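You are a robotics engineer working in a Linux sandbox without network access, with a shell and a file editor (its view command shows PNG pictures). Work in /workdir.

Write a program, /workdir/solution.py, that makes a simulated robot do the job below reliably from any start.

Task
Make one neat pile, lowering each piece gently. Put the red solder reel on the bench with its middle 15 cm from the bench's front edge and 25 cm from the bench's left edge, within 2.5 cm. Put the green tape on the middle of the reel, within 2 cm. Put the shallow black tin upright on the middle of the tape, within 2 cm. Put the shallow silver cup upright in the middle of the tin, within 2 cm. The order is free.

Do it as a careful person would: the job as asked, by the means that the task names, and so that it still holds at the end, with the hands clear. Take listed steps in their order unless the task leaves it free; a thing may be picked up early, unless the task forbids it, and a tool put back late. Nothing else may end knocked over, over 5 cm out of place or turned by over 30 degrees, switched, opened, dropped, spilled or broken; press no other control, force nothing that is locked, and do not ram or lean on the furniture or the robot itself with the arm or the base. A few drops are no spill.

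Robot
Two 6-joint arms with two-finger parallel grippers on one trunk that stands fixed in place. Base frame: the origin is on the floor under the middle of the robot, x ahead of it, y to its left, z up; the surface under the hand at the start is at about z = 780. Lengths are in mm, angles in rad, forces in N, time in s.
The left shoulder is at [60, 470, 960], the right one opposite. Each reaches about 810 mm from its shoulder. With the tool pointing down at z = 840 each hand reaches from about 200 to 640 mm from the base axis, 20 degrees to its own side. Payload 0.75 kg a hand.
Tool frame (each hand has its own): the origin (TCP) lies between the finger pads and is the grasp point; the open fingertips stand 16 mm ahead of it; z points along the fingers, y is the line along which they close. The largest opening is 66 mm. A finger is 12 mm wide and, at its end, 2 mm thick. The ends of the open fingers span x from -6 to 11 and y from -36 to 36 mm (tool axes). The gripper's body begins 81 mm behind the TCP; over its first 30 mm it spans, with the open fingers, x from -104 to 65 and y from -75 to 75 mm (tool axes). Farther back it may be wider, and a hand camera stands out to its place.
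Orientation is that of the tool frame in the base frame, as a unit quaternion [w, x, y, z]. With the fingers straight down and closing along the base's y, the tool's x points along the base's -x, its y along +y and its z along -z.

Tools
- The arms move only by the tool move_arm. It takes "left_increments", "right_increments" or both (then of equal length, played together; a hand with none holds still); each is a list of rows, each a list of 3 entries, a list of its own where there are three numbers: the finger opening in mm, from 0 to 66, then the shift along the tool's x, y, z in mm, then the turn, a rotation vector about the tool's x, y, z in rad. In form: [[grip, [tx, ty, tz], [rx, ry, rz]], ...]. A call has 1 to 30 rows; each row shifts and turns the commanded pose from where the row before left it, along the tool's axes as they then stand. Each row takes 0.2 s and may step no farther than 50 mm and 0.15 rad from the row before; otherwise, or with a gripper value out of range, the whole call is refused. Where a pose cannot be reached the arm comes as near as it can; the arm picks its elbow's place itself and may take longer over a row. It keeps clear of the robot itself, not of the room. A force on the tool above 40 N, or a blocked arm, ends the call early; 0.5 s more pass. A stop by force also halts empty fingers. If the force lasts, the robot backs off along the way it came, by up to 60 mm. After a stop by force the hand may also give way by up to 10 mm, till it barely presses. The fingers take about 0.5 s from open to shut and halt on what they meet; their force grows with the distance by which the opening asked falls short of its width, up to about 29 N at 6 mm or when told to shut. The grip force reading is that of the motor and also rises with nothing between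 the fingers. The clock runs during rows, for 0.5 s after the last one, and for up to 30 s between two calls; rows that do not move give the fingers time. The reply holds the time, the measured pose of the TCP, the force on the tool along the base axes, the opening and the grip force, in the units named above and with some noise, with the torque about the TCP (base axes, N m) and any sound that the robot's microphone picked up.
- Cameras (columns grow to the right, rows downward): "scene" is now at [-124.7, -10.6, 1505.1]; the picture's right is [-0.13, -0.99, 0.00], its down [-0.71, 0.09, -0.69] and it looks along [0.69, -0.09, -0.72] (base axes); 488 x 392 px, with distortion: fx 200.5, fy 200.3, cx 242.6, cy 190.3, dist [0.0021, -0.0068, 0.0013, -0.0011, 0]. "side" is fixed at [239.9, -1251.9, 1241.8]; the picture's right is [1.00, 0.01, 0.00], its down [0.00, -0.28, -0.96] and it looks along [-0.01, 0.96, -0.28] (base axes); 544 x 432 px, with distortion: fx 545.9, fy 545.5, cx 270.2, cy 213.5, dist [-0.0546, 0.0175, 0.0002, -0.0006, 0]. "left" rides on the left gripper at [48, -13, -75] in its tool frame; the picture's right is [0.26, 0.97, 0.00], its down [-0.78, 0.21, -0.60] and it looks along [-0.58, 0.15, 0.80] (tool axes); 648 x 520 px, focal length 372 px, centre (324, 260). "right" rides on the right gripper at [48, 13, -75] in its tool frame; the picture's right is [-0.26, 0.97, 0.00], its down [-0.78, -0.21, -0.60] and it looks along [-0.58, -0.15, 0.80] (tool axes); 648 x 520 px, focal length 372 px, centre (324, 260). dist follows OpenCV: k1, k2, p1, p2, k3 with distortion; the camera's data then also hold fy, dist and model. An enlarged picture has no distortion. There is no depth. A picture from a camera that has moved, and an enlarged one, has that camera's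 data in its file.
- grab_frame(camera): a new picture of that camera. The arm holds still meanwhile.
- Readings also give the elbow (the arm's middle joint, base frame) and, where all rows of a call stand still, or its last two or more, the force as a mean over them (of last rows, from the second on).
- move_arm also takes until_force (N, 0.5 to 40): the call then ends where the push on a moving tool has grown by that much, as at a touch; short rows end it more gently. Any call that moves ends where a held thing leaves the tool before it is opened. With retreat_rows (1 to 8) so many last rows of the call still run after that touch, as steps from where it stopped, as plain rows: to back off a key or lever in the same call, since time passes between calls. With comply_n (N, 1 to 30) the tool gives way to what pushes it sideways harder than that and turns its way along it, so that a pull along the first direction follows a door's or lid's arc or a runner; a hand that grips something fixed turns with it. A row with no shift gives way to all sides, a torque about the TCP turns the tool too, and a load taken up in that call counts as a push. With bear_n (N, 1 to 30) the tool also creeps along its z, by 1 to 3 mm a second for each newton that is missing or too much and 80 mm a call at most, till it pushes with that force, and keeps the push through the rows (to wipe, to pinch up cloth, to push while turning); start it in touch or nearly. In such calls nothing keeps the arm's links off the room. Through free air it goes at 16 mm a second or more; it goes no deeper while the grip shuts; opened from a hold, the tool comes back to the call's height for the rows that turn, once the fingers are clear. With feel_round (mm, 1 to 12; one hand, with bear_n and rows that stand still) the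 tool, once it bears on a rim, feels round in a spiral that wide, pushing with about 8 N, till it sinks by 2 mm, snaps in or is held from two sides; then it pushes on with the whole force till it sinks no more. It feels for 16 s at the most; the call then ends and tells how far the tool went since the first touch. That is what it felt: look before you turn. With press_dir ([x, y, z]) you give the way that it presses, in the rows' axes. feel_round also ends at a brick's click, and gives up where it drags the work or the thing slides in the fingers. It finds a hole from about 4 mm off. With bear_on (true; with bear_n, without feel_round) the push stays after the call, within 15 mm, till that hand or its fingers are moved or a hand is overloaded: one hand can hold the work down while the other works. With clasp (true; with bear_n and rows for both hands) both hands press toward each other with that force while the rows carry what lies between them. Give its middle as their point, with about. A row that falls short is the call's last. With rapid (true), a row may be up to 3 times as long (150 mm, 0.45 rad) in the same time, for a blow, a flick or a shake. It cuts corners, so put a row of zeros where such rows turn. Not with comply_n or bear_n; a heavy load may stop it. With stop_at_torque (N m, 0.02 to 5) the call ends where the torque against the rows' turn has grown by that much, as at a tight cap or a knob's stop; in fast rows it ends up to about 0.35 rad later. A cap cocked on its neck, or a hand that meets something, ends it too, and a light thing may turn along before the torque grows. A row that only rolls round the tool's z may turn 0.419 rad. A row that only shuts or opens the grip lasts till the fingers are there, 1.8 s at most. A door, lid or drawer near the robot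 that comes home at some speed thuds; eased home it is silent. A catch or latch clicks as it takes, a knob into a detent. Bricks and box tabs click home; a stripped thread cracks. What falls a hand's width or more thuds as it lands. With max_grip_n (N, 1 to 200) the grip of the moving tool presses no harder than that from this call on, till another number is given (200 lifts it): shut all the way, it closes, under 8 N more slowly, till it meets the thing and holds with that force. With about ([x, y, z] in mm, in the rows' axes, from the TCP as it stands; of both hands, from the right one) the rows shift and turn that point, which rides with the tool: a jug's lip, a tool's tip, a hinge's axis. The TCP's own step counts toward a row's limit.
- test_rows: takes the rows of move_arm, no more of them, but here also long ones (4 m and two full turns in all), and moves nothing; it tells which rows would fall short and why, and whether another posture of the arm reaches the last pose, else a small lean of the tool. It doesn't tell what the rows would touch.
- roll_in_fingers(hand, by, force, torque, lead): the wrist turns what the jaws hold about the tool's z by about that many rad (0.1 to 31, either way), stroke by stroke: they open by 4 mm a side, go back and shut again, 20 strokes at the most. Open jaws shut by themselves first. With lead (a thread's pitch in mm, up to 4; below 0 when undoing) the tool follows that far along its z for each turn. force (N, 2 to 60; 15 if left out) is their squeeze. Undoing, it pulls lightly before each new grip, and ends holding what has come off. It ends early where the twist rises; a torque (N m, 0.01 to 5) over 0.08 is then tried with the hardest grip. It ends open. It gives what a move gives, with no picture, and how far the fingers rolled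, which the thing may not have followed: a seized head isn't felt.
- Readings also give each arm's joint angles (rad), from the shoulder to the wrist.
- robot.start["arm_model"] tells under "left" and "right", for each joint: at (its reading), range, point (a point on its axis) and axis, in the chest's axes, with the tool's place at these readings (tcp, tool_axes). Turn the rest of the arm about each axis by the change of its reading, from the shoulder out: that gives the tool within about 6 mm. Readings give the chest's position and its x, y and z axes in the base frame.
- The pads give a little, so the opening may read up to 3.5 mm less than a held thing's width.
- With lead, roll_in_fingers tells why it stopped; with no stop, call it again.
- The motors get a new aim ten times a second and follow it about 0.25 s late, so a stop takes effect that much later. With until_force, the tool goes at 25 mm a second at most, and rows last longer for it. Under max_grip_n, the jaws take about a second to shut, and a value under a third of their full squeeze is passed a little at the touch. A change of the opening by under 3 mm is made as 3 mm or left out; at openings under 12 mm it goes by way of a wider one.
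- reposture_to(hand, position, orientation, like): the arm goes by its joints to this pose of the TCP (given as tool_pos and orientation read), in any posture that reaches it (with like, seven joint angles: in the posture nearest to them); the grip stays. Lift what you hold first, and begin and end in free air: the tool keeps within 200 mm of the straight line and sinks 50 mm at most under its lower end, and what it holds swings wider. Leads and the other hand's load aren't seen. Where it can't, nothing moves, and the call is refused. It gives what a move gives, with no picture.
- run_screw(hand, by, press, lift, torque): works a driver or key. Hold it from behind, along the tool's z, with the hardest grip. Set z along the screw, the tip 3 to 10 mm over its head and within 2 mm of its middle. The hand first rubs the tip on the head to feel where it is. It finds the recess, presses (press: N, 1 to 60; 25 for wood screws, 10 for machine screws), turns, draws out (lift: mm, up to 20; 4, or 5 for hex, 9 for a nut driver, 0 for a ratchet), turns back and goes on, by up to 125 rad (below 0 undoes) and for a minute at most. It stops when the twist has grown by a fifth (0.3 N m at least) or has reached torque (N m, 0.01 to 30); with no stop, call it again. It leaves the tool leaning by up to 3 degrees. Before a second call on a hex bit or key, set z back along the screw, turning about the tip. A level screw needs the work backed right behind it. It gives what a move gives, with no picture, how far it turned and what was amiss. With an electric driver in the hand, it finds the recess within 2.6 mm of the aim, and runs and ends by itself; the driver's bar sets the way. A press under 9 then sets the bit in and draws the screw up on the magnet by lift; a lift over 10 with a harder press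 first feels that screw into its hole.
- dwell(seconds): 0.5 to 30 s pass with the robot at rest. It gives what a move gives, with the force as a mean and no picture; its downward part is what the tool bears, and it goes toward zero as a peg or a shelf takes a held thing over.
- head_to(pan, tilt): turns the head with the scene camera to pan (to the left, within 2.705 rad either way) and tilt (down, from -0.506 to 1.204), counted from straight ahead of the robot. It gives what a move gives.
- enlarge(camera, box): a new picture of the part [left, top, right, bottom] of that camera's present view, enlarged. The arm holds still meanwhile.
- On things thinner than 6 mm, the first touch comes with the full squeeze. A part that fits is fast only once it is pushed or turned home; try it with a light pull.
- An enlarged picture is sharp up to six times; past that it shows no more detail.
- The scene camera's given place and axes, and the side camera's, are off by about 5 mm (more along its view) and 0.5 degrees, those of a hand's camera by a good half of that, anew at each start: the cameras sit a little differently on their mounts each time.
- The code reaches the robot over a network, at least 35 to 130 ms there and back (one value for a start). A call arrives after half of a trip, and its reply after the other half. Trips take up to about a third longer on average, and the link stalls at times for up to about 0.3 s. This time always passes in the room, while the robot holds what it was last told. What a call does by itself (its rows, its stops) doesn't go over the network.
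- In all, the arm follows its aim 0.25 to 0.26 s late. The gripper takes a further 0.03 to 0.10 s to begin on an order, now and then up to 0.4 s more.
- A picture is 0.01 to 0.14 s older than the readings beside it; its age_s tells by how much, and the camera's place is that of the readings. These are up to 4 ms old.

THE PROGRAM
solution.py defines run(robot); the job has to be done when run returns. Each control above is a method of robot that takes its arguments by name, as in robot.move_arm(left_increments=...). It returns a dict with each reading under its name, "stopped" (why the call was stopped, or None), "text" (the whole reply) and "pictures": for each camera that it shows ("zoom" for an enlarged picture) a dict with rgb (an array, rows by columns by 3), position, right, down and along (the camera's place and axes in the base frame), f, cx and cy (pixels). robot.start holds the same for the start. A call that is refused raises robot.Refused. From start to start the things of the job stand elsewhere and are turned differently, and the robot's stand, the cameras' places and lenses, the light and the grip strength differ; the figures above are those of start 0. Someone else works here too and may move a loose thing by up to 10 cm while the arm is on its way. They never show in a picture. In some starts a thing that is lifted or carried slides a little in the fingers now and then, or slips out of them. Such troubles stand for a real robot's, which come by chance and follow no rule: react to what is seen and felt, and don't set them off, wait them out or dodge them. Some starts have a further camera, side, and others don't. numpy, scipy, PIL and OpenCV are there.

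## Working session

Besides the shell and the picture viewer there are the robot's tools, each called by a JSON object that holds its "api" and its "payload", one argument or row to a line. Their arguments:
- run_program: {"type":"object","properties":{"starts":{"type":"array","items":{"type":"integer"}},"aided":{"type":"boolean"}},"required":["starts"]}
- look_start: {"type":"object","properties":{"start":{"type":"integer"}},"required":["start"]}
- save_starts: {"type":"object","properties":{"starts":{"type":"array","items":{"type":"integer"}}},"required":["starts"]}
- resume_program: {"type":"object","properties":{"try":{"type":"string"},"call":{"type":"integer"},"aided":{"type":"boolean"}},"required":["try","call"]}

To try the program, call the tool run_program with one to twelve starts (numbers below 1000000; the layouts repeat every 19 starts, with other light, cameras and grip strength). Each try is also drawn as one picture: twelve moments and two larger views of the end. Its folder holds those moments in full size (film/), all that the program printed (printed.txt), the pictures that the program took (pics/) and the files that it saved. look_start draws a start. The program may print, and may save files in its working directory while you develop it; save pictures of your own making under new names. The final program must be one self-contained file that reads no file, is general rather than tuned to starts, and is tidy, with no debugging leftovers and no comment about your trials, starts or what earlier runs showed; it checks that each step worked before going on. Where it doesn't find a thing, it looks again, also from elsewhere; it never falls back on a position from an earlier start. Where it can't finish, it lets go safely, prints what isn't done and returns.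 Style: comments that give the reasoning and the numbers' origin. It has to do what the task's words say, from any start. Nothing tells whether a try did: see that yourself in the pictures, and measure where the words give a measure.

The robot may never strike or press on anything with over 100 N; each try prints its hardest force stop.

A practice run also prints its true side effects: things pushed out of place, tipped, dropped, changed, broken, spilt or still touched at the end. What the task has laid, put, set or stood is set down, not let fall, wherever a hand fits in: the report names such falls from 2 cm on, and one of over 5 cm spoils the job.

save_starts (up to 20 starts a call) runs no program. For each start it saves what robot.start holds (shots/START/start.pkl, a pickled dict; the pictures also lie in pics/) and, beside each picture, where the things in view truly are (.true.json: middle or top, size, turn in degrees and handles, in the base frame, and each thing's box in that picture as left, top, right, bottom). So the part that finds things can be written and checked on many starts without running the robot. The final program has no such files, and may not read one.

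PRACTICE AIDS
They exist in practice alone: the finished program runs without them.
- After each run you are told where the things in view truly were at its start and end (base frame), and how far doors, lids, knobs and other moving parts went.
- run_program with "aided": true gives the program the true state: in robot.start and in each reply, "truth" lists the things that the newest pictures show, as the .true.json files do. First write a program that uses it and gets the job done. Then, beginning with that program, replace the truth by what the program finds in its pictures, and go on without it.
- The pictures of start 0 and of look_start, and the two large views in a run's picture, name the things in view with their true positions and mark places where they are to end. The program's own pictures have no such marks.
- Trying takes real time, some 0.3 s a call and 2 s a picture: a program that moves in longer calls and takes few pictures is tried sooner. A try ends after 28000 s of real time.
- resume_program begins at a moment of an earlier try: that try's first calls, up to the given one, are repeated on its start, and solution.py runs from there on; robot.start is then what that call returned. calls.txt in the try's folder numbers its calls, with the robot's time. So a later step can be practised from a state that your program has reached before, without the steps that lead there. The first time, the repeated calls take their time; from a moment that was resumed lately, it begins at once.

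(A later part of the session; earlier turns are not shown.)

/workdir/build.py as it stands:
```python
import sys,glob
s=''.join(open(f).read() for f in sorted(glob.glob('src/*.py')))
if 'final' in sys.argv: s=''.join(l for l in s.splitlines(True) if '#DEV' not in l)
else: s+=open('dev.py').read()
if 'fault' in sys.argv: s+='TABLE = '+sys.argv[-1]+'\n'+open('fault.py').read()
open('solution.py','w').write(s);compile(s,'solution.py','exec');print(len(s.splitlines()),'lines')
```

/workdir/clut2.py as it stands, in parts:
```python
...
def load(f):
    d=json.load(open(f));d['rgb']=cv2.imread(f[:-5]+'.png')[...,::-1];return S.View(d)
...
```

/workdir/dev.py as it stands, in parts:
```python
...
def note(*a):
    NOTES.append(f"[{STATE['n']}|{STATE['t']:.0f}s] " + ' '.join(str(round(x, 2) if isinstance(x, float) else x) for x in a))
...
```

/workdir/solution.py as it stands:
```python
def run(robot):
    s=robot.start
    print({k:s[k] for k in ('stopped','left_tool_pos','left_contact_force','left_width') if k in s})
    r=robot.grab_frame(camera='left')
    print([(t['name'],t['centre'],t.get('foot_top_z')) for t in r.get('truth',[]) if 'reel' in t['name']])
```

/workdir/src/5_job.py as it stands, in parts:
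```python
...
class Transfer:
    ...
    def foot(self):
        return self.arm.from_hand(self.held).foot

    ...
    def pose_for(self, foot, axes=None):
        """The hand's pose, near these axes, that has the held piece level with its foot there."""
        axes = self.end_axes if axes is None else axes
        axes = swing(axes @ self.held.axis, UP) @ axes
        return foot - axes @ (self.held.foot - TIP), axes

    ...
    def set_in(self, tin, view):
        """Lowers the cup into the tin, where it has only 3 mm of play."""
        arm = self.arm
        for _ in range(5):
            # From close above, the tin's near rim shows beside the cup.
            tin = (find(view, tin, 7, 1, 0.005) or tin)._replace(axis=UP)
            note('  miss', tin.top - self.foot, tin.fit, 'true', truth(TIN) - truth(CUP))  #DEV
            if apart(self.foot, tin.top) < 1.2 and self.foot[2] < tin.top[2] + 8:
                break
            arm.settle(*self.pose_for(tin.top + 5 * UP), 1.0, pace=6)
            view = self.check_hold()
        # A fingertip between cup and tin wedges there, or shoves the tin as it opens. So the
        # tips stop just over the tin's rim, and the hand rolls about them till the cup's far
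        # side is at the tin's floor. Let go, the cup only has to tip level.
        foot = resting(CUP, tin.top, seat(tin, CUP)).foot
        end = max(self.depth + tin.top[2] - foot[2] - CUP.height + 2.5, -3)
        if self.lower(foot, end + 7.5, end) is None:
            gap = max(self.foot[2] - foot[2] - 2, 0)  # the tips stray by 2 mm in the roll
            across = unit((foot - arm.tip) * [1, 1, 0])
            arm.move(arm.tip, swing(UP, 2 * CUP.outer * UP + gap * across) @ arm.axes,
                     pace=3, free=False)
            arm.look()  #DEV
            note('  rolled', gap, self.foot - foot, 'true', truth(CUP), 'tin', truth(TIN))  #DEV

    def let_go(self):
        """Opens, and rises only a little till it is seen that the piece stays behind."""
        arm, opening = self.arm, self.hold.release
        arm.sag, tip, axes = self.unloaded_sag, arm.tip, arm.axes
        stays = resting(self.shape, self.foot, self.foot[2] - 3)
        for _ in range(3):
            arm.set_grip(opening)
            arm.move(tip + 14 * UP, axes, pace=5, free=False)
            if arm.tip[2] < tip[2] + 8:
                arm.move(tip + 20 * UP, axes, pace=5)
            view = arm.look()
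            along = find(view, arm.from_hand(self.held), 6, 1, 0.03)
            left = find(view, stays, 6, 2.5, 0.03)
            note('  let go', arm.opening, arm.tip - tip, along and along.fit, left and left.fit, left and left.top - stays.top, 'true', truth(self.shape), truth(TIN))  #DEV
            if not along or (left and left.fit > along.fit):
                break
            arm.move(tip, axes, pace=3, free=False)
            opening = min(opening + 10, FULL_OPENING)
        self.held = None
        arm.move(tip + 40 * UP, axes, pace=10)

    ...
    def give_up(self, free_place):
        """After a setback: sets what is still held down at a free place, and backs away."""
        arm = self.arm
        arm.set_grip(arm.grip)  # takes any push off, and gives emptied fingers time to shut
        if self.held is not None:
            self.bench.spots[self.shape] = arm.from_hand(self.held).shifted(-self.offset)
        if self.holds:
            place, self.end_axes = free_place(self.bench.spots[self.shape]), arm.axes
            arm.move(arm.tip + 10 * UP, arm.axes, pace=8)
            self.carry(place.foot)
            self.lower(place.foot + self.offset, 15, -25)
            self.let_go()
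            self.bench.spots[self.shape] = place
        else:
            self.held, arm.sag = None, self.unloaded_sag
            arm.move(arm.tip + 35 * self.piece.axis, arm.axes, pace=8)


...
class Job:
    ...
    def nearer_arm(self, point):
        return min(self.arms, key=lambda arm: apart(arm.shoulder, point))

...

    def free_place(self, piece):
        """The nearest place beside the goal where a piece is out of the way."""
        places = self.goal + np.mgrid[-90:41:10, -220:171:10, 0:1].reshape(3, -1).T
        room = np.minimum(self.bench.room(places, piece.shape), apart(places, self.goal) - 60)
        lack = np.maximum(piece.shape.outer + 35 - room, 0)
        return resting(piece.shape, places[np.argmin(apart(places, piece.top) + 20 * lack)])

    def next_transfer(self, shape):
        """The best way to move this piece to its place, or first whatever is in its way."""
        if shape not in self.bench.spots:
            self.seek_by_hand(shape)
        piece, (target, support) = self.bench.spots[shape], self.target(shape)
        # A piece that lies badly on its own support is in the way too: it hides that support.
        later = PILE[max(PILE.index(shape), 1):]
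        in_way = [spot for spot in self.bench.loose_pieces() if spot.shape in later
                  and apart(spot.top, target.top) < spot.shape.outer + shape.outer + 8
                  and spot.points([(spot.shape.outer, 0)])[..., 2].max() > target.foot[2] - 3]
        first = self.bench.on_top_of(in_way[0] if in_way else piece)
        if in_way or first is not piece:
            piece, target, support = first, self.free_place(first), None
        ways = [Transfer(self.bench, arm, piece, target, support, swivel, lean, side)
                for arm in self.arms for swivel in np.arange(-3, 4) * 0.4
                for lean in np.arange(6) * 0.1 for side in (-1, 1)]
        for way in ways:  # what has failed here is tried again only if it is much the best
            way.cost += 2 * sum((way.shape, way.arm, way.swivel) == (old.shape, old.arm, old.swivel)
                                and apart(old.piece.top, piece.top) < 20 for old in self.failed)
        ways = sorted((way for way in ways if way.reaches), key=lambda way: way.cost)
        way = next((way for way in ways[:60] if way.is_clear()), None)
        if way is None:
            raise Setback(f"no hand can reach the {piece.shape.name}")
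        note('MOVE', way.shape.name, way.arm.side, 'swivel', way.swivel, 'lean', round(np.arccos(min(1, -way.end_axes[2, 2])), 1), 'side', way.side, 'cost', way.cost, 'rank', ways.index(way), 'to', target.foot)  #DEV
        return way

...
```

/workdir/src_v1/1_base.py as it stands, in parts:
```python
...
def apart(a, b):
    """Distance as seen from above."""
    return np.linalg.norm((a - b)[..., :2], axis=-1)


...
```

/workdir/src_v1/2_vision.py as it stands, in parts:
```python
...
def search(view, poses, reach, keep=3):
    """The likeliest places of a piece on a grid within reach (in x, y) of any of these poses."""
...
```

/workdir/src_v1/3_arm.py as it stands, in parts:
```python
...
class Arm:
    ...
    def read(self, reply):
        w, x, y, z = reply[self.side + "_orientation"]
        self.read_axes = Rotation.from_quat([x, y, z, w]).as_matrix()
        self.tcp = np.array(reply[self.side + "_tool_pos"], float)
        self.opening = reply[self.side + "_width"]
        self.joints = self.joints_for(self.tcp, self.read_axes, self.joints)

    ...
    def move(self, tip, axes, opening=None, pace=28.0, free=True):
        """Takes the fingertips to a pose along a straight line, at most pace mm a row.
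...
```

{"api": "resume_program", "payload": {
  "try": "021_start136",
  "call": 60,
  "aided": true
}}

```text
start 136: the program ran to its end; ended at 95 s after 1 calls; force stops 2, the hardest at 40 N; side effects: solder reel is still touched; solder reel does not stay where it was left; picture: runs/023_start136/film.png
truly, at the start (base frame, mm): reel of solder wire middle [427.0, 60.0, 794.0], turned -90.0 degrees; bench front strip top [365.0, -550.0, 780.0], turned -90.0 degrees; insulating tape middle [297.0, 94.0, 789.0], turned 147.0 degrees; black parts tin middle [439.0, -221.0, 791.0], turned 10.0 degrees; tip cleaner cup middle [337.0, -264.0, 791.0], turned 3.0 degrees; pliers middle [547.0, -289.0, 788.0], turned -106.0 degrees; dusting brush middle [537.0, -60.0, 788.0], turned -89.0 degrees; flux brush middle [635.0, -300.0, 788.0], turned -77.0 degrees; sponge middle [510.0, 140.0, 796.0]; green penlight cell middle [540.0, -470.0, 787.0], turned -66.0 degrees; block battery middle [685.0, -165.0, 804.0], turned -55.0 degrees; ceramic fuse middle [662.0, -100.0, 783.0], turned -90.0 degrees; glass fuse middle [666.0, -50.0, 783.0], turned -70.0 degrees; big black capacitor middle [702.0, -94.0, 791.0], turned -70.0 degrees; dark blue capacitor middle [692.0, -56.0, 788.0], turned 25.0 degrees; white penlight cell middle [548.0, -532.0, 787.0], turned -138.0 degrees
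truly, at the end (base frame, mm): reel of solder wire middle [432.0, 80.0, 816.0], turned -98.0 degrees; bench front strip top [365.0, -550.0, 780.0], turned -90.0 degrees; insulating tape middle [297.0, 94.0, 789.0], turned 147.0 degrees; black parts tin middle [439.0, -221.0, 791.0], turned 10.0 degrees; tip cleaner cup middle [337.0, -264.0, 791.0], turned 3.0 degrees; sponge middle [510.0, 140.0, 796.0]; dusting brush middle [537.0, -60.0, 788.0], turned -89.0 degrees; mug middle [675.0, 155.0, 827.0], turned 110.0 degrees; blown glass fuse middle [670.0, 0.0, 783.0], turned -50.0 degrees; bulged brown capacitor middle [698.0, 44.0, 789.0], turned -130.0 degrees; glass fuse middle [666.0, -50.0, 783.0], turned -70.0 degrees; dark blue capacitor middle [692.0, -56.0, 788.0], turned 25.0 degrees; small blue capacitor middle [707.0, -25.0, 786.0], turned -30.0 degrees; ceramic fuse middle [662.0, -100.0, 783.0], turned -90.0 degrees; green penlight cell middle [540.0, -470.0, 787.0], turned -66.0 degrees; white penlight cell middle [548.0, -532.0, 787.0], turned -138.0 degrees
truly, parts that move: top drawer chest drawer slides from 0 (shut) to 315 (open) mm: 0 at the start, 0 to 0 on the way, 0 at the end
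{'stopped': None, 'left_tool_pos': [429.0, 95.6, 831.5], 'left_contact_force': [3.0, -2.7, 3.2], 'left_width': 53.5}
[('reel of solder wire', [432.0, 80.0, 816.0], [801.0, 831.0])]
```

{"api": "resume_program", "payload": {
  "try": "021_start136",
  "call": 52,
  "aided": true
}}

```text
start 136: the program ran to its end; ended at 82 s after 1 calls; force stops 1, the hardest at 40 N; side effects: solder reel is still touched; picture: runs/024_start136/film.png
truly, at the start (base frame, mm): reel of solder wire middle [427.0, 60.0, 794.0], turned -90.0 degrees; bench front strip top [365.0, -550.0, 780.0], turned -90.0 degrees; insulating tape middle [297.0, 94.0, 789.0], turned 147.0 degrees; black parts tin middle [439.0, -221.0, 791.0], turned 10.0 degrees; tip cleaner cup middle [337.0, -264.0, 791.0], turned 3.0 degrees; pliers middle [547.0, -289.0, 788.0], turned -106.0 degrees; dusting brush middle [537.0, -60.0, 788.0], turned -89.0 degrees; flux brush middle [635.0, -300.0, 788.0], turned -77.0 degrees; sponge middle [510.0, 140.0, 796.0]; green penlight cell middle [540.0, -470.0, 787.0], turned -66.0 degrees; block battery middle [685.0, -165.0, 804.0], turned -55.0 degrees; ceramic fuse middle [662.0, -100.0, 783.0], turned -90.0 degrees; glass fuse middle [666.0, -50.0, 783.0], turned -70.0 degrees; big black capacitor middle [702.0, -94.0, 791.0], turned -70.0 degrees; dark blue capacitor middle [692.0, -56.0, 788.0], turned 25.0 degrees; white penlight cell middle [548.0, -532.0, 787.0], turned -138.0 degrees
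truly, at the end (base frame, mm): reel of solder wire middle [400.0, -38.0, 797.0], turned -99.0 degrees; bench front strip top [365.0, -550.0, 780.0], turned -90.0 degrees; insulating tape middle [297.0, 94.0, 789.0], turned 147.0 degrees; black parts tin middle [439.0, -221.0, 791.0], turned 10.0 degrees; tip cleaner cup middle [337.0, -264.0, 791.0], turned 3.0 degrees; dusting brush middle [537.0, -60.0, 788.0], turned -89.0 degrees; sponge middle [510.0, 140.0, 796.0]; glass fuse middle [666.0, -50.0, 783.0], turned -70.0 degrees; blown glass fuse middle [670.0, 0.0, 783.0], turned -50.0 degrees; top drawer chest drawer middle [438.0, -50.0, 537.0], slid to 0.0 (shut 0.0, open 315.0); pliers middle [547.0, -289.0, 788.0], turned -106.0 degrees; dark blue capacitor middle [692.0, -56.0, 788.0], turned 25.0 degrees; green penlight cell middle [540.0, -470.0, 787.0], turned -66.0 degrees; bulged brown capacitor middle [698.0, 44.0, 789.0], turned -130.0 degrees; small blue capacitor middle [707.0, -25.0, 786.0], turned -30.0 degrees; big black capacitor middle [702.0, -94.0, 791.0], turned -70.0 degrees
truly, parts that move: top drawer chest drawer slides from 0 (shut) to 315 (open) mm: 0 at the start, 0 to 0 on the way, 0 at the end
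{'stopped': None, 'left_tool_pos': [398.3, -22.0, 812.0], 'left_contact_force': [-0.8, 1.4, -5.6], 'left_width': 53.5}
[('reel of solder wire', [400.0, -38.0, 797.0], [782.0, 812.0])]
```

```bash
cd /workdir && cat fault.py && grep -n "def lower" -A20 src/5_job.py
```

```text
CUPS = {0:(238,-255),1:(280,-41),2:(251,-126),3:(337,-264),4:(265,-102),5:(336,-286),6:(315,-189),7:(243,-136),8:(227,-164),9:(318,-301),10:(232,20),11:(247,-218),12:(228,-110),13:(262,-30),14:(243,-175),15:(261,-167),16:(301,-125),17:(268,-188),18:(240,-195)}
FAULTS = None
_check = Transfer.check_hold
def check_hold(self):
    global FAULTS
    if FAULTS is None:
        FAULTS = list(TABLE.get(min(CUPS, key=lambda k: np.hypot(*(truth(CUP)[:2] - CUPS[k]))), []))
    self.checks = getattr(self, 'checks', 0) + 1
    if FAULTS and FAULTS[0][:2] == (self.shape.name, self.checks):
        f = FAULTS.pop(0); arm = self.arm
        if len(f) > 2: arm.move(arm.tip + np.array(f[2]), arm.axes, pace=10)
        if f[-1] == 'fail': raise Setback('injected')
        arm.play([[min(arm.opening + 12, 66), [0, 0, 0], [0, 0, 0]]] * 6)
        if self.shape is not REEL: arm.play([[0, [0, 0, 0], [0, 0, 0]]] * 3)
        else: arm.opening = 0
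        note('!! FAULT', f, [{k: v for k, v in TRUTH[n].items() if k in ('centre', 'tilt', 'up', 'foot_top_z')} for n in NAMES.values()])
    return _check(self)
Transfer.check_hold = check_hold
164:    def lower(self, foot, start, end):
165-        """Lowers the piece in small steps from one height over a point to another.
166-
167-        The force reading is mostly friction, so a touch is told by the hand staying behind:
168-        5 mm of that press with about 5 N. Returns the height of a touch, or None.
169-        """
170-        for aim in np.arange(start, end - 7, -2.5):
171-            self.arm.move(*self.pose_for(foot + aim * UP), pace=3, free=False)
172-            height = self.foot[2] - foot[2]
173-            self.shape is CUP and self.arm.look()  #DEV
174-            note('  lower', aim, self.foot - foot, 'true', truth(self.shape))  #DEV
175-            if height < end + 1:
176-                return None
177-            if height > aim + 5:
178-                return height
179-        return None
180-
181-    def set_down(self, foot, doubt):
182-        """Lowers the piece till it is borne, at a level that is known within doubt."""
183-        self.arm.settle(*self.pose_for(foot + doubt * UP), 2.5, pace=8)
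184-        touch = self.lower(foot, doubt - 2.5, -doubt - 6)
```

```bash
cd /workdir && python3 - <<'E'
def sub(f,a,b):
    s=open(f).read();assert s.count(a)==1,(f,a,s.count(a));open(f,'w').write(s.replace(a,b))
j='src/5_job.py'
sub(j,'''        The force reading is mostly friction, so a touch is told by the hand staying behind:
        5 mm of that press with about 5 N. Returns the height of a touch, or None.
        """
        for aim in np.arange(start, end - 7, -2.5):
            self.arm.move(*self.pose_for(foot + aim * UP), pace=3, free=False)
            height = self.foot[2] - foot[2]
''','''        The force reading is mostly friction, so a touch is told by the hand staying behind:
        5 mm of that press with under 10 N. Stiff joints can lag as much, but then the hand still
        sinks from step to step. Returns the height of a touch, or None.
        """
        heights = [np.inf, np.inf]
        for aim in np.arange(start, end - 7, -2.5):
            self.arm.move(*self.pose_for(foot + aim * UP), pace=3, free=False)
            heights.append(self.foot[2] - foot[2])
''')
sub(j,'''            if height < end + 1:
                return None
            if height > aim + 5:
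                return height
''','''            if heights[-1] < end + 1:
                return None
            if heights[-1] > aim + 5 and heights[-3] - heights[-1] < 2.5:
                return heights[-1]
''')
sub(j,'''            for _ in range(3):
                with contextlib''','''            for _ in range(5):
                with contextlib''')
E
cat > low2.py <<'E'
import pickle,numpy as np,re,sys,glob
# replay of the touch rule on logged lowerings: how many would have needed more steps
n=0;more=[]
for run in sorted(glob.glob('runs/0[012]*/notes.txt')):
    if run<'runs/009': continue
    seq=[]
    for l in open(run).read().splitlines()+['']:
        m=re.search(r' lower (\S+) \[([^\]]+)\]',l)
        if m: seq.append((float(m[1]),float(m[2].split()[2])))
        elif seq:
            a,h=seq[-1]
            if h>a+5:
                n+=1
                if len(seq)<3 or seq[-3][1]-h>=2.5: more.append((run[5:-10],seq[-3:]))
            seq=[]
print(n,len(more));[print(m) for m in more[:30]]
E
python3 low2.py
```

```text
161 7
('010_start19', [(0.0, 4.9), (-2.5, 0.5), (-5.0, 0.4)])
('010_start19', [(13.0, 16.1), (10.5, 15.0), (8.0, 13.6)])
('010_start22', [(1.5, 9.2)])
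('010_start23', [(20.0, 48.1)])
('011_start27', [(0.0, 4.4), (-2.5, 0.1), (-5.0, 0.1)])
('019_start106', [(-2.5, 1.0), (-5.0, -2.2), (-7.5, -2.4)])
('022_start119', [(0.0, 2.8), (-2.5, 0.3), (-5.0, 0.2)])
```

```bash
cd /workdir && python3 build.py fault "{k:[(n,2,(0,0,0),'fail') for n in ('reel','tape','tin','cup')] for k in (3,0,5)}"
```

```text
1327 lines
```

{"api": "run_program", "payload": {
  "starts": [136,133,119],
  "aided": true
}}

```text
start 136: the program ran to its end; ended at 585 s after 402 calls; force stops 5, the hardest at 40 N; side effects: none; picture: runs/025_start136/film.png
truly, at the start (base frame, mm): reel of solder wire middle [427.0, 60.0, 794.0], turned -90.0 degrees; bench front strip top [365.0, -550.0, 780.0], turned -90.0 degrees; insulating tape middle [297.0, 94.0, 789.0], turned 147.0 degrees; black parts tin middle [439.0, -221.0, 791.0], turned 10.0 degrees; tip cleaner cup middle [337.0, -264.0, 791.0], turned 3.0 degrees; pliers middle [547.0, -289.0, 788.0], turned -106.0 degrees; dusting brush middle [537.0, -60.0, 788.0], turned -89.0 degrees; flux brush middle [635.0, -300.0, 788.0], turned -77.0 degrees; sponge middle [510.0, 140.0, 796.0]; green penlight cell middle [540.0, -470.0, 787.0], turned -66.0 degrees; block battery middle [685.0, -165.0, 804.0], turned -55.0 degrees; ceramic fuse middle [662.0, -100.0, 783.0], turned -90.0 degrees; glass fuse middle [666.0, -50.0, 783.0], turned -70.0 degrees; big black capacitor middle [702.0, -94.0, 791.0], turned -70.0 degrees; dark blue capacitor middle [692.0, -56.0, 788.0], turned 25.0 degrees; white penlight cell middle [548.0, -532.0, 787.0], turned -138.0 degrees
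truly, at the end (base frame, mm): reel of solder wire middle [397.0, -41.0, 794.0], turned -123.0 degrees; bench front strip top [365.0, -550.0, 780.0], turned -90.0 degrees; insulating tape middle [397.0, -26.0, 817.0], turned 154.0 degrees; black parts tin middle [395.0, -22.0, 838.0], turned 11.0 degrees; tip cleaner cup middle [395.0, -21.0, 842.0], turned -10.0 degrees; green penlight cell middle [540.0, -470.0, 787.0], turned -66.0 degrees; white penlight cell middle [548.0, -532.0, 787.0], turned -138.0 degrees; sponge middle [510.0, 140.0, 796.0]; pliers middle [547.0, -289.0, 788.0], turned -106.0 degrees; cross screwdriver middle [625.0, -515.0, 795.0], turned -107.0 degrees; green timing board middle [580.0, -710.0, 785.0], turned -90.0 degrees; flux brush middle [635.0, -300.0, 788.0], turned -77.0 degrees; mug middle [675.0, 155.0, 827.0], turned 110.0 degrees
truly, parts that move: top drawer chest drawer slides from 0 (shut) to 315 (open) mm: 0 at the start, 0 to 0 on the way, 0 at the end; second drawer chest drawer slides from 0 (shut) to 315 (open) mm: 0 at the start, 0 to 0 on the way, 0 at the end
Starting over with the reel: injected.
Starting over with the tape: injected.
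Starting over with the tin: injected.
Starting over with the cup: injected.
The pile stands at its place.

start 133: the program ran to its end; ended at 599 s after 412 calls; force stops 0; side effects: none; picture: runs/025_start133/film.png
truly, at the start (base frame, mm): reel of solder wire middle [356.0, 24.0, 794.0], turned 8.0 degrees; bench front strip top [315.0, -600.0, 780.0], turned -90.0 degrees; insulating tape middle [244.0, 44.0, 789.0], turned -100.0 degrees; black parts tin middle [340.0, -335.0, 791.0], turned -73.0 degrees; tip cleaner cup middle [238.0, -255.0, 791.0], turned 58.0 degrees; sponge middle [460.0, 90.0, 796.0]; dusting brush middle [487.0, -110.0, 788.0], turned -89.0 degrees; pliers middle [497.0, -339.0, 788.0], turned -106.0 degrees; green penlight cell middle [490.0, -520.0, 787.0], turned -66.0 degrees; white penlight cell middle [498.0, -582.0, 787.0], turned -138.0 degrees; flux brush middle [585.0, -350.0, 788.0], turned -77.0 degrees; desk fan vanes middle [728.0, -400.0, 1045.0], turned to 0.0 degrees (shut 0.0, open 180.0); cross screwdriver middle [575.0, -565.0, 795.0], turned -107.0 degrees; blown glass fuse middle [620.0, -50.0, 783.0], turned -50.0 degrees; glass fuse middle [616.0, -100.0, 783.0], turned -70.0 degrees; mug middle [625.0, 105.0, 827.0], turned 110.0 degrees
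truly, at the end (base frame, mm): reel of solder wire middle [361.0, -71.0, 794.0], turned 14.0 degrees; bench front strip top [315.0, -600.0, 780.0], turned -90.0 degrees; insulating tape middle [352.0, -79.0, 817.0], turned -130.0 degrees; black parts tin middle [355.0, -77.0, 838.0], turned -60.0 degrees; tip cleaner cup middle [355.0, -75.0, 842.0], turned 114.0 degrees; green penlight cell middle [490.0, -520.0, 787.0], turned -66.0 degrees; white penlight cell middle [498.0, -582.0, 787.0], turned -138.0 degrees; pliers middle [497.0, -339.0, 788.0], turned -106.0 degrees; cross screwdriver middle [575.0, -565.0, 795.0], turned -107.0 degrees; sponge middle [460.0, 90.0, 796.0]; flux brush middle [585.0, -350.0, 788.0], turned -77.0 degrees; desk fan vanes middle [728.0, -400.0, 1045.0], turned to 0.0 degrees (shut 0.0, open 180.0); green timing board middle [530.0, -760.0, 785.0], turned -90.0 degrees; desk fan speed dial middle [700.0, -400.0, 827.0], turned to 0.0 degrees (shut 0.0, open 120.0); mug middle [625.0, 105.0, 827.0], turned 110.0 degrees
truly, parts that move: desk fan vanes turns from 0 (shut) to 180 (open) degrees: 0 at the start, 0 to 0 on the way, 0 at the end; desk fan speed dial turns from 0 (shut) to 120 (open) degrees: 0 at the start, 0 to 0 on the way, 0 at the end; top drawer chest drawer slides from 0 (shut) to 315 (open) mm: 0 at the start, 0 to 0 on the way, 0 at the end
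Starting over with the reel: injected.
Starting over with the tape: injected.
Starting over with the tin: injected.
Starting over with the cup: injected.
The pile stands at its place.

start 119: the program ran to its end; ended at 636 s after 430 calls; force stops 0; side effects: none; picture: runs/025_start119/film.png
truly, at the start (base frame, mm): reel of solder wire middle [446.0, -54.0, 794.0], turned 170.0 degrees; bench front strip top [365.0, -600.0, 780.0], turned -90.0 degrees; insulating tape middle [322.0, 66.0, 789.0], turned -29.0 degrees; black parts tin middle [386.0, -179.0, 791.0], turned -104.0 degrees; tip cleaner cup middle [336.0, -286.0, 791.0], turned 58.0 degrees; sponge middle [510.0, 90.0, 796.0]; pliers middle [547.0, -339.0, 788.0], turned -106.0 degrees; dusting brush middle [537.0, -110.0, 788.0], turned -89.0 degrees; flux brush middle [635.0, -350.0, 788.0], turned -77.0 degrees; mug middle [675.0, 105.0, 827.0], turned 110.0 degrees; ceramic fuse middle [662.0, -150.0, 783.0], turned -90.0 degrees; block battery middle [685.0, -215.0, 804.0], turned -55.0 degrees; green penlight cell middle [540.0, -520.0, 787.0], turned -66.0 degrees; blown glass fuse middle [670.0, -50.0, 783.0], turned -50.0 degrees; glass fuse middle [666.0, -100.0, 783.0], turned -70.0 degrees; bulged brown capacitor middle [698.0, -6.0, 789.0], turned -130.0 degrees
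truly, at the end (base frame, mm): reel of solder wire middle [391.0, -79.0, 794.0], turned 164.0 degrees; bench front strip top [365.0, -600.0, 780.0], turned -90.0 degrees; insulating tape middle [404.0, -73.0, 817.0], turned -55.0 degrees; black parts tin middle [401.0, -73.0, 838.0], turned -105.0 degrees; tip cleaner cup middle [401.0, -72.0, 842.0], turned -22.0 degrees; green penlight cell middle [540.0, -520.0, 787.0], turned -66.0 degrees; white penlight cell middle [548.0, -582.0, 787.0], turned -138.0 degrees; pliers middle [547.0, -339.0, 788.0], turned -106.0 degrees; sponge middle [510.0, 90.0, 796.0]; cross screwdriver middle [625.0, -565.0, 795.0], turned -107.0 degrees; flux brush middle [635.0, -350.0, 788.0], turned -77.0 degrees; green timing board middle [580.0, -760.0, 785.0], turned -90.0 degrees
truly, parts that move: top drawer chest drawer slides from 0 (shut) to 315 (open) mm: 0 at the start, 0 to 0 on the way, 0 at the end
Starting over with the reel: injected.
Starting over with the tape: injected.
Starting over with the tin: injected.
Starting over with the cup: injected.
Starting over with the cup: the right arm stopped in row 9 (right hand): the held thing left the tool; the commanded pose is now the measured one.
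The pile stands at its place.
```

```bash
cd /workdir && for s in 136 133 119; do echo == $s; python3 - <<E
import re
N=open('runs/025_start$s/notes.txt').read().splitlines()
for i,l in enumerate(N):
    if 'let go' in l:
        p=[x for x in N[max(0,i-3):i] if ' lower ' in x or 'rolled' in x]
        print((p[-1] if p else 'NO LOWER '+N[i-1])[:100])
    if 'MOVE' in l or '!!' in l or 'SETBACK' in l: print(l[:125])
E
done
```

```text
== 136
[34|57s] MOVE reel left swivel 0.0 lean 0.3 side -1 cost 14.5 rank 0 to [399.8 -28.4 780. ]
[50|81s] SETBACK injected true [394.4 -28.7 794. ]
[62|99s] !! stopped in row 5 (left hand): the force on the tool passed its limit at 40 N (the readings are from after the sto
[66|104s] !! stopped in row 3 (left hand): the force on the tool passed its limit at 40 N (the readings are from after the st
[69|107s] !! stopped in row 3 (left hand): the force on the tool passed its limit at 40 N (the readings are from after the st
[72|110s] !! stopped in row 3 (left hand): the force on the tool passed its limit at 40 N (the readings are from after the st
[78|118s] !! stopped in row 4 (left hand): the force on the tool passed its limit at 40 N (the readings are from after the st
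[88|128s] MOVE reel right swivel 0.4 lean 0.0 side -1 cost 10.41 rank 0 to [399.8 -28.4 780. ]
[111|163s]   lower -7.5 [ 1.3  1.7 -0.4] true [397.5 -27.4 780. ]
[124|176s] MOVE tape left swivel 0.0 lean 0.3 side 1 cost 13.0 rank 0 to [401.2 -28.4 808. ]
[144|208s] SETBACK injected true [396. -30. 829.]
[158|233s]   lower -7.5 [-12.6  31.2  -1.4] true [ 341. -118.  780.]
[172|249s] MOVE tape right swivel 0.0 lean 0.1 side -1 cost 9.0 rank 0 to [401.1 -28.4 808. ]
[200|291s]   lower -7.5 [ 0.8  3.2 -0.8] true [397. -26. 808.]
[211|303s] MOVE tin right swivel 0.0 lean 0.1 side -1 cost 9.5 rank 0 to [401.6 -25.5 827. ]
[233|340s] SETBACK injected true [394. -27. 842.]
[247|366s]   lower -7.5 [-19.3 -44.4  -1.6] true [342.  58. 780.]
[261|381s] MOVE tin right swivel 0.0 lean 0.2 side -1 cost 12.67 rank 0 to [401.5 -25.4 827. ]
[288|424s]   lower -7.5 [ 1.6  2.6 -1.8] true [395. -23. 826.]
[299|435s] MOVE cup right swivel 0.0 lean 0.1 side -1 cost 9.25 rank 0 to [399.8 -23.  830.5]
[322|476s] SETBACK injected true [395. -23. 864.]
[347|507s]   lower -7.5 [-10.9 -28.   -0.9] true [343.  64. 780.]
[359|522s] MOVE cup right swivel 0.4 lean 0.2 side -1 cost 12.45 rank 0 to [399.8 -23.  830.5]
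[393|572s]   rolled 8.02 [-0.2  2.   7.5] true [397. -22. 836.] tin [395. -23. 827.]
== 133
[34|60s] MOVE reel right swivel 0.0 lean 0.1 side -1 cost 10.5 rank 0 to [345.6 -78.4 780. ]
[54|93s] SETBACK injected true [350.8 -80.5 799. ]
[67|117s]   lower -5.0 [3.9 2.2 1.4] true [ 385.8 -200.5  780. ]
[79|128s] MOVE reel right swivel 0.0 lean 0.0 side -1 cost 8.5 rank 0 to [345.6 -78.4 780. ]
[102|164s]   lower -7.5 [ 1.4 -0.2 -0.5] true [351.8 -80.6 780. ]
[127|177s] MOVE tape right swivel 0.0 lean 0.0 side 1 cost 12.0 rank 12 to [346.5 -77.7 808. ]
[149|214s] SETBACK injected true [352. -80. 827.]
[159|234s]   lower 2.5 [-0.1  1.1  7.7] true [312.  40. 788.]
[171|246s] MOVE tape right swivel 0.0 lean 0.1 side -1 cost 9.0 rank 0 to [346.6 -77.8 808. ]
[199|289s]   lower -7.5 [ 0.3  0.5 -0.7] true [352. -80. 808.]
[210|301s] MOVE tin right swivel 0.0 lean 0.0 side -1 cost 7.5 rank 0 to [346.1 -77.3 827. ]
[230|337s] SETBACK injected true [349. -79. 844.]
[245|366s]   lower -10.0 [-2.1 -4.4 -3.7] true [317.  46. 780.]
[258|383s] MOVE tin right swivel 0.0 lean 0.1 side -1 cost 9.5 rank 0 to [346.1 -77.3 827. ]
[288|429s]   lower -7.5 [ 1.6 -0.1 -2.2] true [351. -80. 826.]
[303|441s] MOVE cup right swivel -0.8 lean 0.0 side -1 cost 9.65 rank 4 to [344.3 -78.2 830.5]
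[323|479s] SETBACK injected true [350. -82. 864.]
[348|512s]   lower -7.5 [ 1.9  1.6 -0.9] true [ 313. -200.  780.]
[360|525s] MOVE cup right swivel 0.0 lean 0.0 side -1 cost 7.25 rank 0 to [344.4 -78.3 830.5]
[403|584s]   rolled 12.01 [2.9 5.7 9.1] true [355. -76. 834.] tin [353. -77. 827.]
== 119
[42|70s] MOVE reel right swivel 0.0 lean 0.1 side -1 cost 10.5 rank 0 to [398.4 -78.6 780. ]
[58|96s] SETBACK injected true [401.2 -79.2 795. ]
[71|117s]   lower -5.0 [-13.4 -20.2   0.3] true [407.2  29.8 780. ]
[85|131s] MOVE reel right swivel 0.0 lean 0.3 side -1 cost 14.5 rank 0 to [398.4 -78.6 780. ]
[109|171s]   lower 0.0 [1.  1.3 5.9] true [402.8 -75.4 776. ]
[121|183s] MOVE tape left swivel 0.0 lean 0.4 side 1 cost 16.06 rank 0 to [400.  -74.5 808. ]
[142|218s] SETBACK injected true [402. -78. 830.]
[156|244s]   lower -7.5 [ 1.2 -1.5 -0.2] true [362.  39. 780.]
[169|256s] MOVE tape right swivel 0.0 lean 0.2 side -1 cost 11.0 rank 0 to [400.3 -74.3 808. ]
[201|302s]   lower -7.5 [ 1.6  2.  -1.2] true [403. -74. 808.]
[212|314s] MOVE tin right swivel 0.0 lean 0.0 side -1 cost 7.5 rank 0 to [400.8 -72.8 827. ]
[233|347s] SETBACK injected true [404. -75. 846.]
[242|366s]   lower 5.0 [-12.6 -25.2  10.7] true [359.  24. 790.]
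[255|381s] MOVE tin right swivel 0.0 lean 0.1 side -1 cost 9.84 rank 0 to [401.  -72.6 827. ]
[284|425s]   lower -7.5 [ 0.8  1.7 -1.1] true [403. -72. 826.]
[295|436s] MOVE cup right swivel 0.0 lean 0.0 side -1 cost 7.25 rank 0 to [400.  -72.4 830.5]
[315|473s] SETBACK injected true [401. -72. 865.]
[340|504s]   lower -7.5 [ -5.6 -11.8  -0.8] true [355.  29. 780.]
[353|520s] MOVE cup right swivel 0.8 lean 0.0 side -1 cost 10.08 rank 0 to [399.8 -72.1 830.5]
[376|560s] !! stopped in row 9 (right hand): the held thing left the tool; the commanded pose is now the measured one {}
[376|560s] SETBACK the right arm stopped in row 9 (right hand): the held thing left the tool; the commanded pose is now the m
[386|570s] MOVE cup right swivel 0.4 lean 0.0 side -1 cost 8.45 rank 0 to [399.8 -72.1 830.5]
[421|623s]   rolled 13.76 [-1.8 -0.3  9.3] true [403. -73. 833.] tin [401. -74. 827.]
```

```bash
cd /workdir && cp final_v2.py solution.py; cat > str.py <<'E'
import pickle,numpy as np,glob,re
from scipy.spatial.transform import Rotation
np.set_printoptions(suppress=True,precision=0,linewidth=200)
D=[]
for run in sorted(glob.glob('runs/0*/log.pkl')):
    if run<'runs/008': continue
    for e in pickle.load(open(run,'rb')):
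        if e[0]=='call' and e[2]=='move_arm':
            s=list(e[3])[0].split('_')[0];r=e[4];w,x,y,z=r[s+'_orientation'];R=Rotation.from_quat([x,y,z,w]).as_matrix()
            sh=np.array([60,470 if s=='left' else -470,960]);wr=np.array(r[s+'_tool_pos'])+R@[0,0,-200]
            F=np.array(r[s+'_contact_force']);d=np.linalg.norm(wr-sh)
            D.append((d,np.linalg.norm(F),np.degrees(np.arccos(-R[2,2]))))
            if r['stopped'] and 'force' in r['stopped']: print(run[5:-8],e[1],s,round(d),np.array(r[s+'_tool_pos']),F,round(D[-1][2]))
D=np.array(D)
for a in range(400,610,15):
    m=(D[:,0]>=a)&(D[:,0]<a+15)
    if m.sum(): print(a,m.sum(),np.percentile(D[m,1],[50,90,99,100]))
for run,rng in (('025_start133',(153,160)),('025_start119',(237,243)),('025_start136',(54,80))):
    C={e[1]:e for e in pickle.load(open(f'runs/{run}/log.pkl','rb')) if e[0]=='call'}
    print(run)
    for n in range(*rng):
        e=C[n]
        if e[2]=='move_arm':
            s=list(e[3])[0].split('_')[0];print(' ',n,np.array(e[4][s+'_tool_pos']),np.array(e[4][s+'_contact_force']),bool(e[4]['stopped']),e[4][s+'_width'])
E
python3 str.py
```

```text
010_start23 80 left 592 [350. -19. 919.] [-17.  30.  -6.] 1
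010_start23 81 left 588 [349. -15. 922.] [-17.  29.  -7.] 0
025_start136 62 left 598 [ 350. -106.  803.] [-5.  9. -1.] 14
025_start136 66 left 598 [ 351. -107.  815.] [-1.  2.  0.] 15
025_start136 69 left 597 [ 352. -110.  821.] [-14.  31.  -2.] 16
025_start136 72 left 596 [ 353. -111.  817.] [  6. -10.   1.] 16
025_start136 78 left 599 [ 328. -112.  814.] [-10.  25.  -3.] 13
400 490 [12. 15. 18. 20.]
415 247 [11. 16. 19. 21.]
430 334 [10. 16. 19. 21.]
445 270 [11. 17. 21. 22.]
460 257 [11. 18. 22. 24.]
475 360 [11. 19. 24. 32.]
490 569 [10. 20. 24. 33.]
505 584 [10. 22. 25. 34.]
520 503 [10. 23. 27. 28.]
535 949 [12. 25. 29. 31.]
550 1097 [12. 27. 32. 34.]
565 631 [14. 30. 35. 36.]
580 174 [15. 33. 37. 37.]
595 154 [15. 34. 39. 40.]
025_start133
  153 [335.  26. 857.] [-14. -28.  -2.] False 13.1
  154 [333.  24. 816.] [-2. -5.  3.] False 13.1
  155 [334.  26. 815.] [-5. -9.  3.] False 13.1
  156 [333.  25. 810.] [-15. -26.   0.] False 13.1
  157 [334.  24. 810.] [-14. -25.   1.] False 13.1
  158 [333.  26. 809.] [ -8. -16.   1.] False 13.1
  159 [333.  27. 808.] [4. 8. 4.] False 13.1
025_start119
  237 [328.  43. 871.] [-12. -27.  -2.] False 3.1
  238 [335.  51. 817.] [ -8. -18.   1.] False 3.1
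  239 [333.  48. 812.] [13. 26. -2.] False 3.1
  240 [332.  49. 810.] [ -5. -11.  -4.] False 3.1
  241 [333.  52. 811.] [ -8. -15.   3.] False 3.1
  242 [334.  53. 815.] [ 7. 15.  1.] False 3.1
025_start136
  54 [ 348. -103.  819.] [-12.  27.  -2.] False 52.6
  55 [ 349. -105.  818.] [ 3. -6.  3.] False 52.6
  56 [ 348. -103.  809.] [  6. -12.   0.] False 52.6
  57 [ 349. -105.  812.] [-5. 10.  1.] False 52.6
  58 [ 349. -105.  807.] [ 17. -36.  -8.] False 52.6
  59 [ 349. -104.  806.] [-6.  8. -8.] False 52.6
  60 [ 350. -105.  805.] [-4.  6.  2.] False 52.6
  61 [ 350. -106.  803.] [  7. -14.   3.] False 52.6
  62 [ 350. -106.  803.] [-5.  9. -1.] True 52.6
  63 [ 350. -107.  803.] [  6. -10.  -5.] False 52.6
  64 [ 351. -108.  803.] [-1.  1. -6.] False 52.6
  65 [ 351. -108.  813.] [ -1.   1. -11.] False 52.6
  66 [ 351. -107.  815.] [-1.  2.  0.] True 52.6
  67 [ 351. -108.  812.] [ 15. -30.  -6.] False 52.6
  68 [ 351. -108.  812.] [ 13. -28.  -5.] False 52.6
  69 [ 352. -110.  821.] [-14.  31.  -2.] True 52.6
  70 [ 352. -110.  816.] [  7. -14.  -5.] False 52.6
  71 [ 352. -110.  816.] [  7. -12.  -5.] False 52.6
  72 [ 353. -111.  817.] [  6. -10.   1.] True 52.6
  73 [ 352. -109.  810.] [ 16. -33.  -6.] False 52.6
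  74 [ 352. -109.  810.] [ 15. -30.  -6.] False 52.6
  75 [ 353. -110.  822.] [  8. -16. -10.] False 52.6
  76 [ 329. -112.  824.] [-14.  32.  -2.] False 52.6
  77 [ 329. -113.  818.] [-14.  33.  -2.] False 52.6
  78 [ 328. -112.  814.] [-10.  25.  -3.] True 52.6
  79 [ 329. -112.  810.] [ 14. -29.  -5.] False 52.6
```

```bash
cd /workdir && python3 - <<'E'
def sub(f,a,b):
    s=open(f).read();assert s.count(a)==1,(f,a,s.count(a));open(f,'w').write(s.replace(a,b))
j='src/5_job.py'
sub(j,'''    def free_place(self, piece):
        """The nearest place beside the goal where a piece is out of the way."""
''','''    def free_place(self, piece, arm):
        """The nearest place beside the goal where this arm can set a piece out of the way."""
''')
sub(j,'''        lack = np.maximum(piece.shape.outer + 35 - room, 0)
''','''        # An upright hand reaches 520 mm with the arm well bent, a leaning one as far as it is now.
        beyond = apart(places, arm.shoulder) - max(apart(piece.top, arm.shoulder), 520)
        lack = np.maximum(piece.shape.outer + 35 - room, 0) + np.maximum(beyond / 2, 0)
''')
sub(j,"first, self.free_place(first), None","first, self.free_place(first, self.nearer_arm(first.top)), None")
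sub(j,"free_place(self.bench.spots[self.shape]), arm.axes","free_place(self.bench.spots[self.shape], arm), arm.axes")
E
python3 build.py final; awk 'length>100' solution.py; python3 build.py fault "{k:[(n,2,(0,0,0),'fail') for n in ('reel','tape','tin','cup')] for k in (3,0,5)}"
```

```text
1237 lines
1329 lines
```

{"api": "run_program", "payload": {
  "starts": [136,119],
  "aided": true
}}

```text
start 136: the program ran to its end; ended at 576 s after 398 calls; force stops 0; side effects: none; picture: runs/026_start136/film.png
truly, at the start (base frame, mm): reel of solder wire middle [427.0, 60.0, 794.0], turned -90.0 degrees; bench front strip top [365.0, -550.0, 780.0], turned -90.0 degrees; insulating tape middle [297.0, 94.0, 789.0], turned 147.0 degrees; black parts tin middle [439.0, -221.0, 791.0], turned 10.0 degrees; tip cleaner cup middle [337.0, -264.0, 791.0], turned 3.0 degrees; pliers middle [547.0, -289.0, 788.0], turned -106.0 degrees; dusting brush middle [537.0, -60.0, 788.0], turned -89.0 degrees; flux brush middle [635.0, -300.0, 788.0], turned -77.0 degrees; sponge middle [510.0, 140.0, 796.0]; green penlight cell middle [540.0, -470.0, 787.0], turned -66.0 degrees; block battery middle [685.0, -165.0, 804.0], turned -55.0 degrees; ceramic fuse middle [662.0, -100.0, 783.0], turned -90.0 degrees; glass fuse middle [666.0, -50.0, 783.0], turned -70.0 degrees; big black capacitor middle [702.0, -94.0, 791.0], turned -70.0 degrees; dark blue capacitor middle [692.0, -56.0, 788.0], turned 25.0 degrees; white penlight cell middle [548.0, -532.0, 787.0], turned -138.0 degrees
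truly, at the end (base frame, mm): reel of solder wire middle [400.0, -42.0, 794.0], turned -107.0 degrees; bench front strip top [365.0, -550.0, 780.0], turned -90.0 degrees; insulating tape middle [397.0, -30.0, 817.0], turned 115.0 degrees; black parts tin middle [396.0, -28.0, 838.0], turned 27.0 degrees; tip cleaner cup middle [398.0, -27.0, 842.0], turned 26.0 degrees; green penlight cell middle [540.0, -470.0, 787.0], turned -66.0 degrees; white penlight cell middle [548.0, -532.0, 787.0], turned -138.0 degrees; sponge middle [510.0, 140.0, 796.0]; pliers middle [547.0, -289.0, 788.0], turned -106.0 degrees; cross screwdriver middle [625.0, -515.0, 795.0], turned -107.0 degrees; green timing board middle [580.0, -710.0, 785.0], turned -90.0 degrees; flux brush middle [635.0, -300.0, 788.0], turned -77.0 degrees; mug middle [675.0, 155.0, 827.0], turned 110.0 degrees
truly, parts that move: top drawer chest drawer slides from 0 (shut) to 315 (open) mm: 0 at the start, 0 to 0 on the way, 0 at the end; second drawer chest drawer slides from 0 (shut) to 315 (open) mm: 0 at the start, 0 to 0 on the way, 0 at the end
Starting over with the reel: injected.
Starting over with the tape: injected.
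Starting over with the tin: injected.
Starting over with the cup: injected.
The pile stands at its place.

start 119: the program ran to its end; ended at 588 s after 397 calls; force stops 0; side effects: none; picture: runs/026_start119/film.png
truly, at the start (base frame, mm): reel of solder wire middle [446.0, -54.0, 794.0], turned 170.0 degrees; bench front strip top [365.0, -600.0, 780.0], turned -90.0 degrees; insulating tape middle [322.0, 66.0, 789.0], turned -29.0 degrees; black parts tin middle [386.0, -179.0, 791.0], turned -104.0 degrees; tip cleaner cup middle [336.0, -286.0, 791.0], turned 58.0 degrees; sponge middle [510.0, 90.0, 796.0]; pliers middle [547.0, -339.0, 788.0], turned -106.0 degrees; dusting brush middle [537.0, -110.0, 788.0], turned -89.0 degrees; flux brush middle [635.0, -350.0, 788.0], turned -77.0 degrees; mug middle [675.0, 105.0, 827.0], turned 110.0 degrees; ceramic fuse middle [662.0, -150.0, 783.0], turned -90.0 degrees; block battery middle [685.0, -215.0, 804.0], turned -55.0 degrees; green penlight cell middle [540.0, -520.0, 787.0], turned -66.0 degrees; blown glass fuse middle [670.0, -50.0, 783.0], turned -50.0 degrees; glass fuse middle [666.0, -100.0, 783.0], turned -70.0 degrees; bulged brown capacitor middle [698.0, -6.0, 789.0], turned -130.0 degrees
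truly, at the end (base frame, mm): reel of solder wire middle [396.0, -89.0, 794.0], turned -168.0 degrees; bench front strip top [365.0, -600.0, 780.0], turned -90.0 degrees; insulating tape middle [406.0, -80.0, 817.0], turned -26.0 degrees; black parts tin middle [406.0, -79.0, 838.0], turned -108.0 degrees; tip cleaner cup middle [405.0, -79.0, 842.0], turned 104.0 degrees; green penlight cell middle [540.0, -520.0, 787.0], turned -66.0 degrees; white penlight cell middle [548.0, -582.0, 787.0], turned -138.0 degrees; pliers middle [547.0, -339.0, 788.0], turned -106.0 degrees; sponge middle [510.0, 90.0, 796.0]; cross screwdriver middle [625.0, -565.0, 795.0], turned -107.0 degrees; flux brush middle [635.0, -350.0, 788.0], turned -77.0 degrees; green timing board middle [580.0, -760.0, 785.0], turned -90.0 degrees
truly, parts that move: top drawer chest drawer slides from 0 (shut) to 315 (open) mm: 0 at the start, 0 to 0 on the way, 0 at the end
Starting over with the reel: injected.
Starting over with the tape: injected.
Starting over with the tin: injected.
Starting over with the cup: injected.
The pile stands at its place.
```

```bash
cd /workdir && python3 build.py final; for s in 136 119; do echo == $s; python3 - <<E
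import re
N=open('runs/026_start$s/notes.txt').read().splitlines()
for i,l in enumerate(N):
    if 'let go' in l:
        p=[x for x in N[max(0,i-3):i] if ' lower ' in x or 'rolled' in x]
        print((p[-1] if p else 'NO LOWER '+N[i-1])[:80])
    if '!!' in l or ('SETBACK' in l and 'injected' not in l): print(l[:125])
E
done
```

```text
1237 lines
== 136
[64|104s]   lower -7.5 [ 2.1 -2.7  0.6] true [396.4  99.3 780. ]
[100|149s]   lower -7.5 [ 2.3 -2.1 -1.3] true [396. -31. 780.]
[145|218s]   lower -2.5 [ 0.4 -1.4  2.5] true [306.  58. 779.]
[187|276s]   lower -7.5 [ 1.   0.5 -1. ] true [396. -31. 808.]
[232|350s]   lower 0.0 [3.6 2.8 6.2] true [ 367. -157.  785.]
[274|407s]   lower -7.5 [ 1.7  1.6 -2.2] true [395. -29. 827.]
[328|485s]   lower -5.0 [2.5 1.9 0.8] true [ 358. -147.  780.]
[389|562s]   rolled 6.58 [1.7 2.7 6.5] true [397. -27. 835.] tin [395. -28. 827.
== 119
[72|122s]   lower -2.5 [1.9 1.9 4. ] true [ 430.2 -265.2  778. ]
[107|168s]   lower -5.0 [2.2 1.1 0.2] true [404.6 -79.7 780. ]
[155|244s]   lower -5.0 [2.7 1.8 2.6] true [ 441. -267.  780.]
[197|302s]   lower -7.5 [ 1.2  0.8 -0.8] true [405. -79. 808.]
[244|375s]   lower -7.5 [ 1.2  1.2 -0.4] true [ 429. -208.  780.]
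[283|429s]   lower -7.5 [ 1.6  2.2 -0.9] true [406. -79. 827.]
[337|506s]   lower -2.5 [1.3 1.3 3.1] true [ 439. -198.  780.]
[389|576s]   rolled 11.68 [-2.9 -0.3  6.6] true [406. -80. 831.] tin [406. -80. 
```

```bash
cd /workdir && python3 build.py final && cp solution.py final_v3.py && grep -c "DEV\|note(\|truth" solution.py
```

```text
1237 lines
0
```

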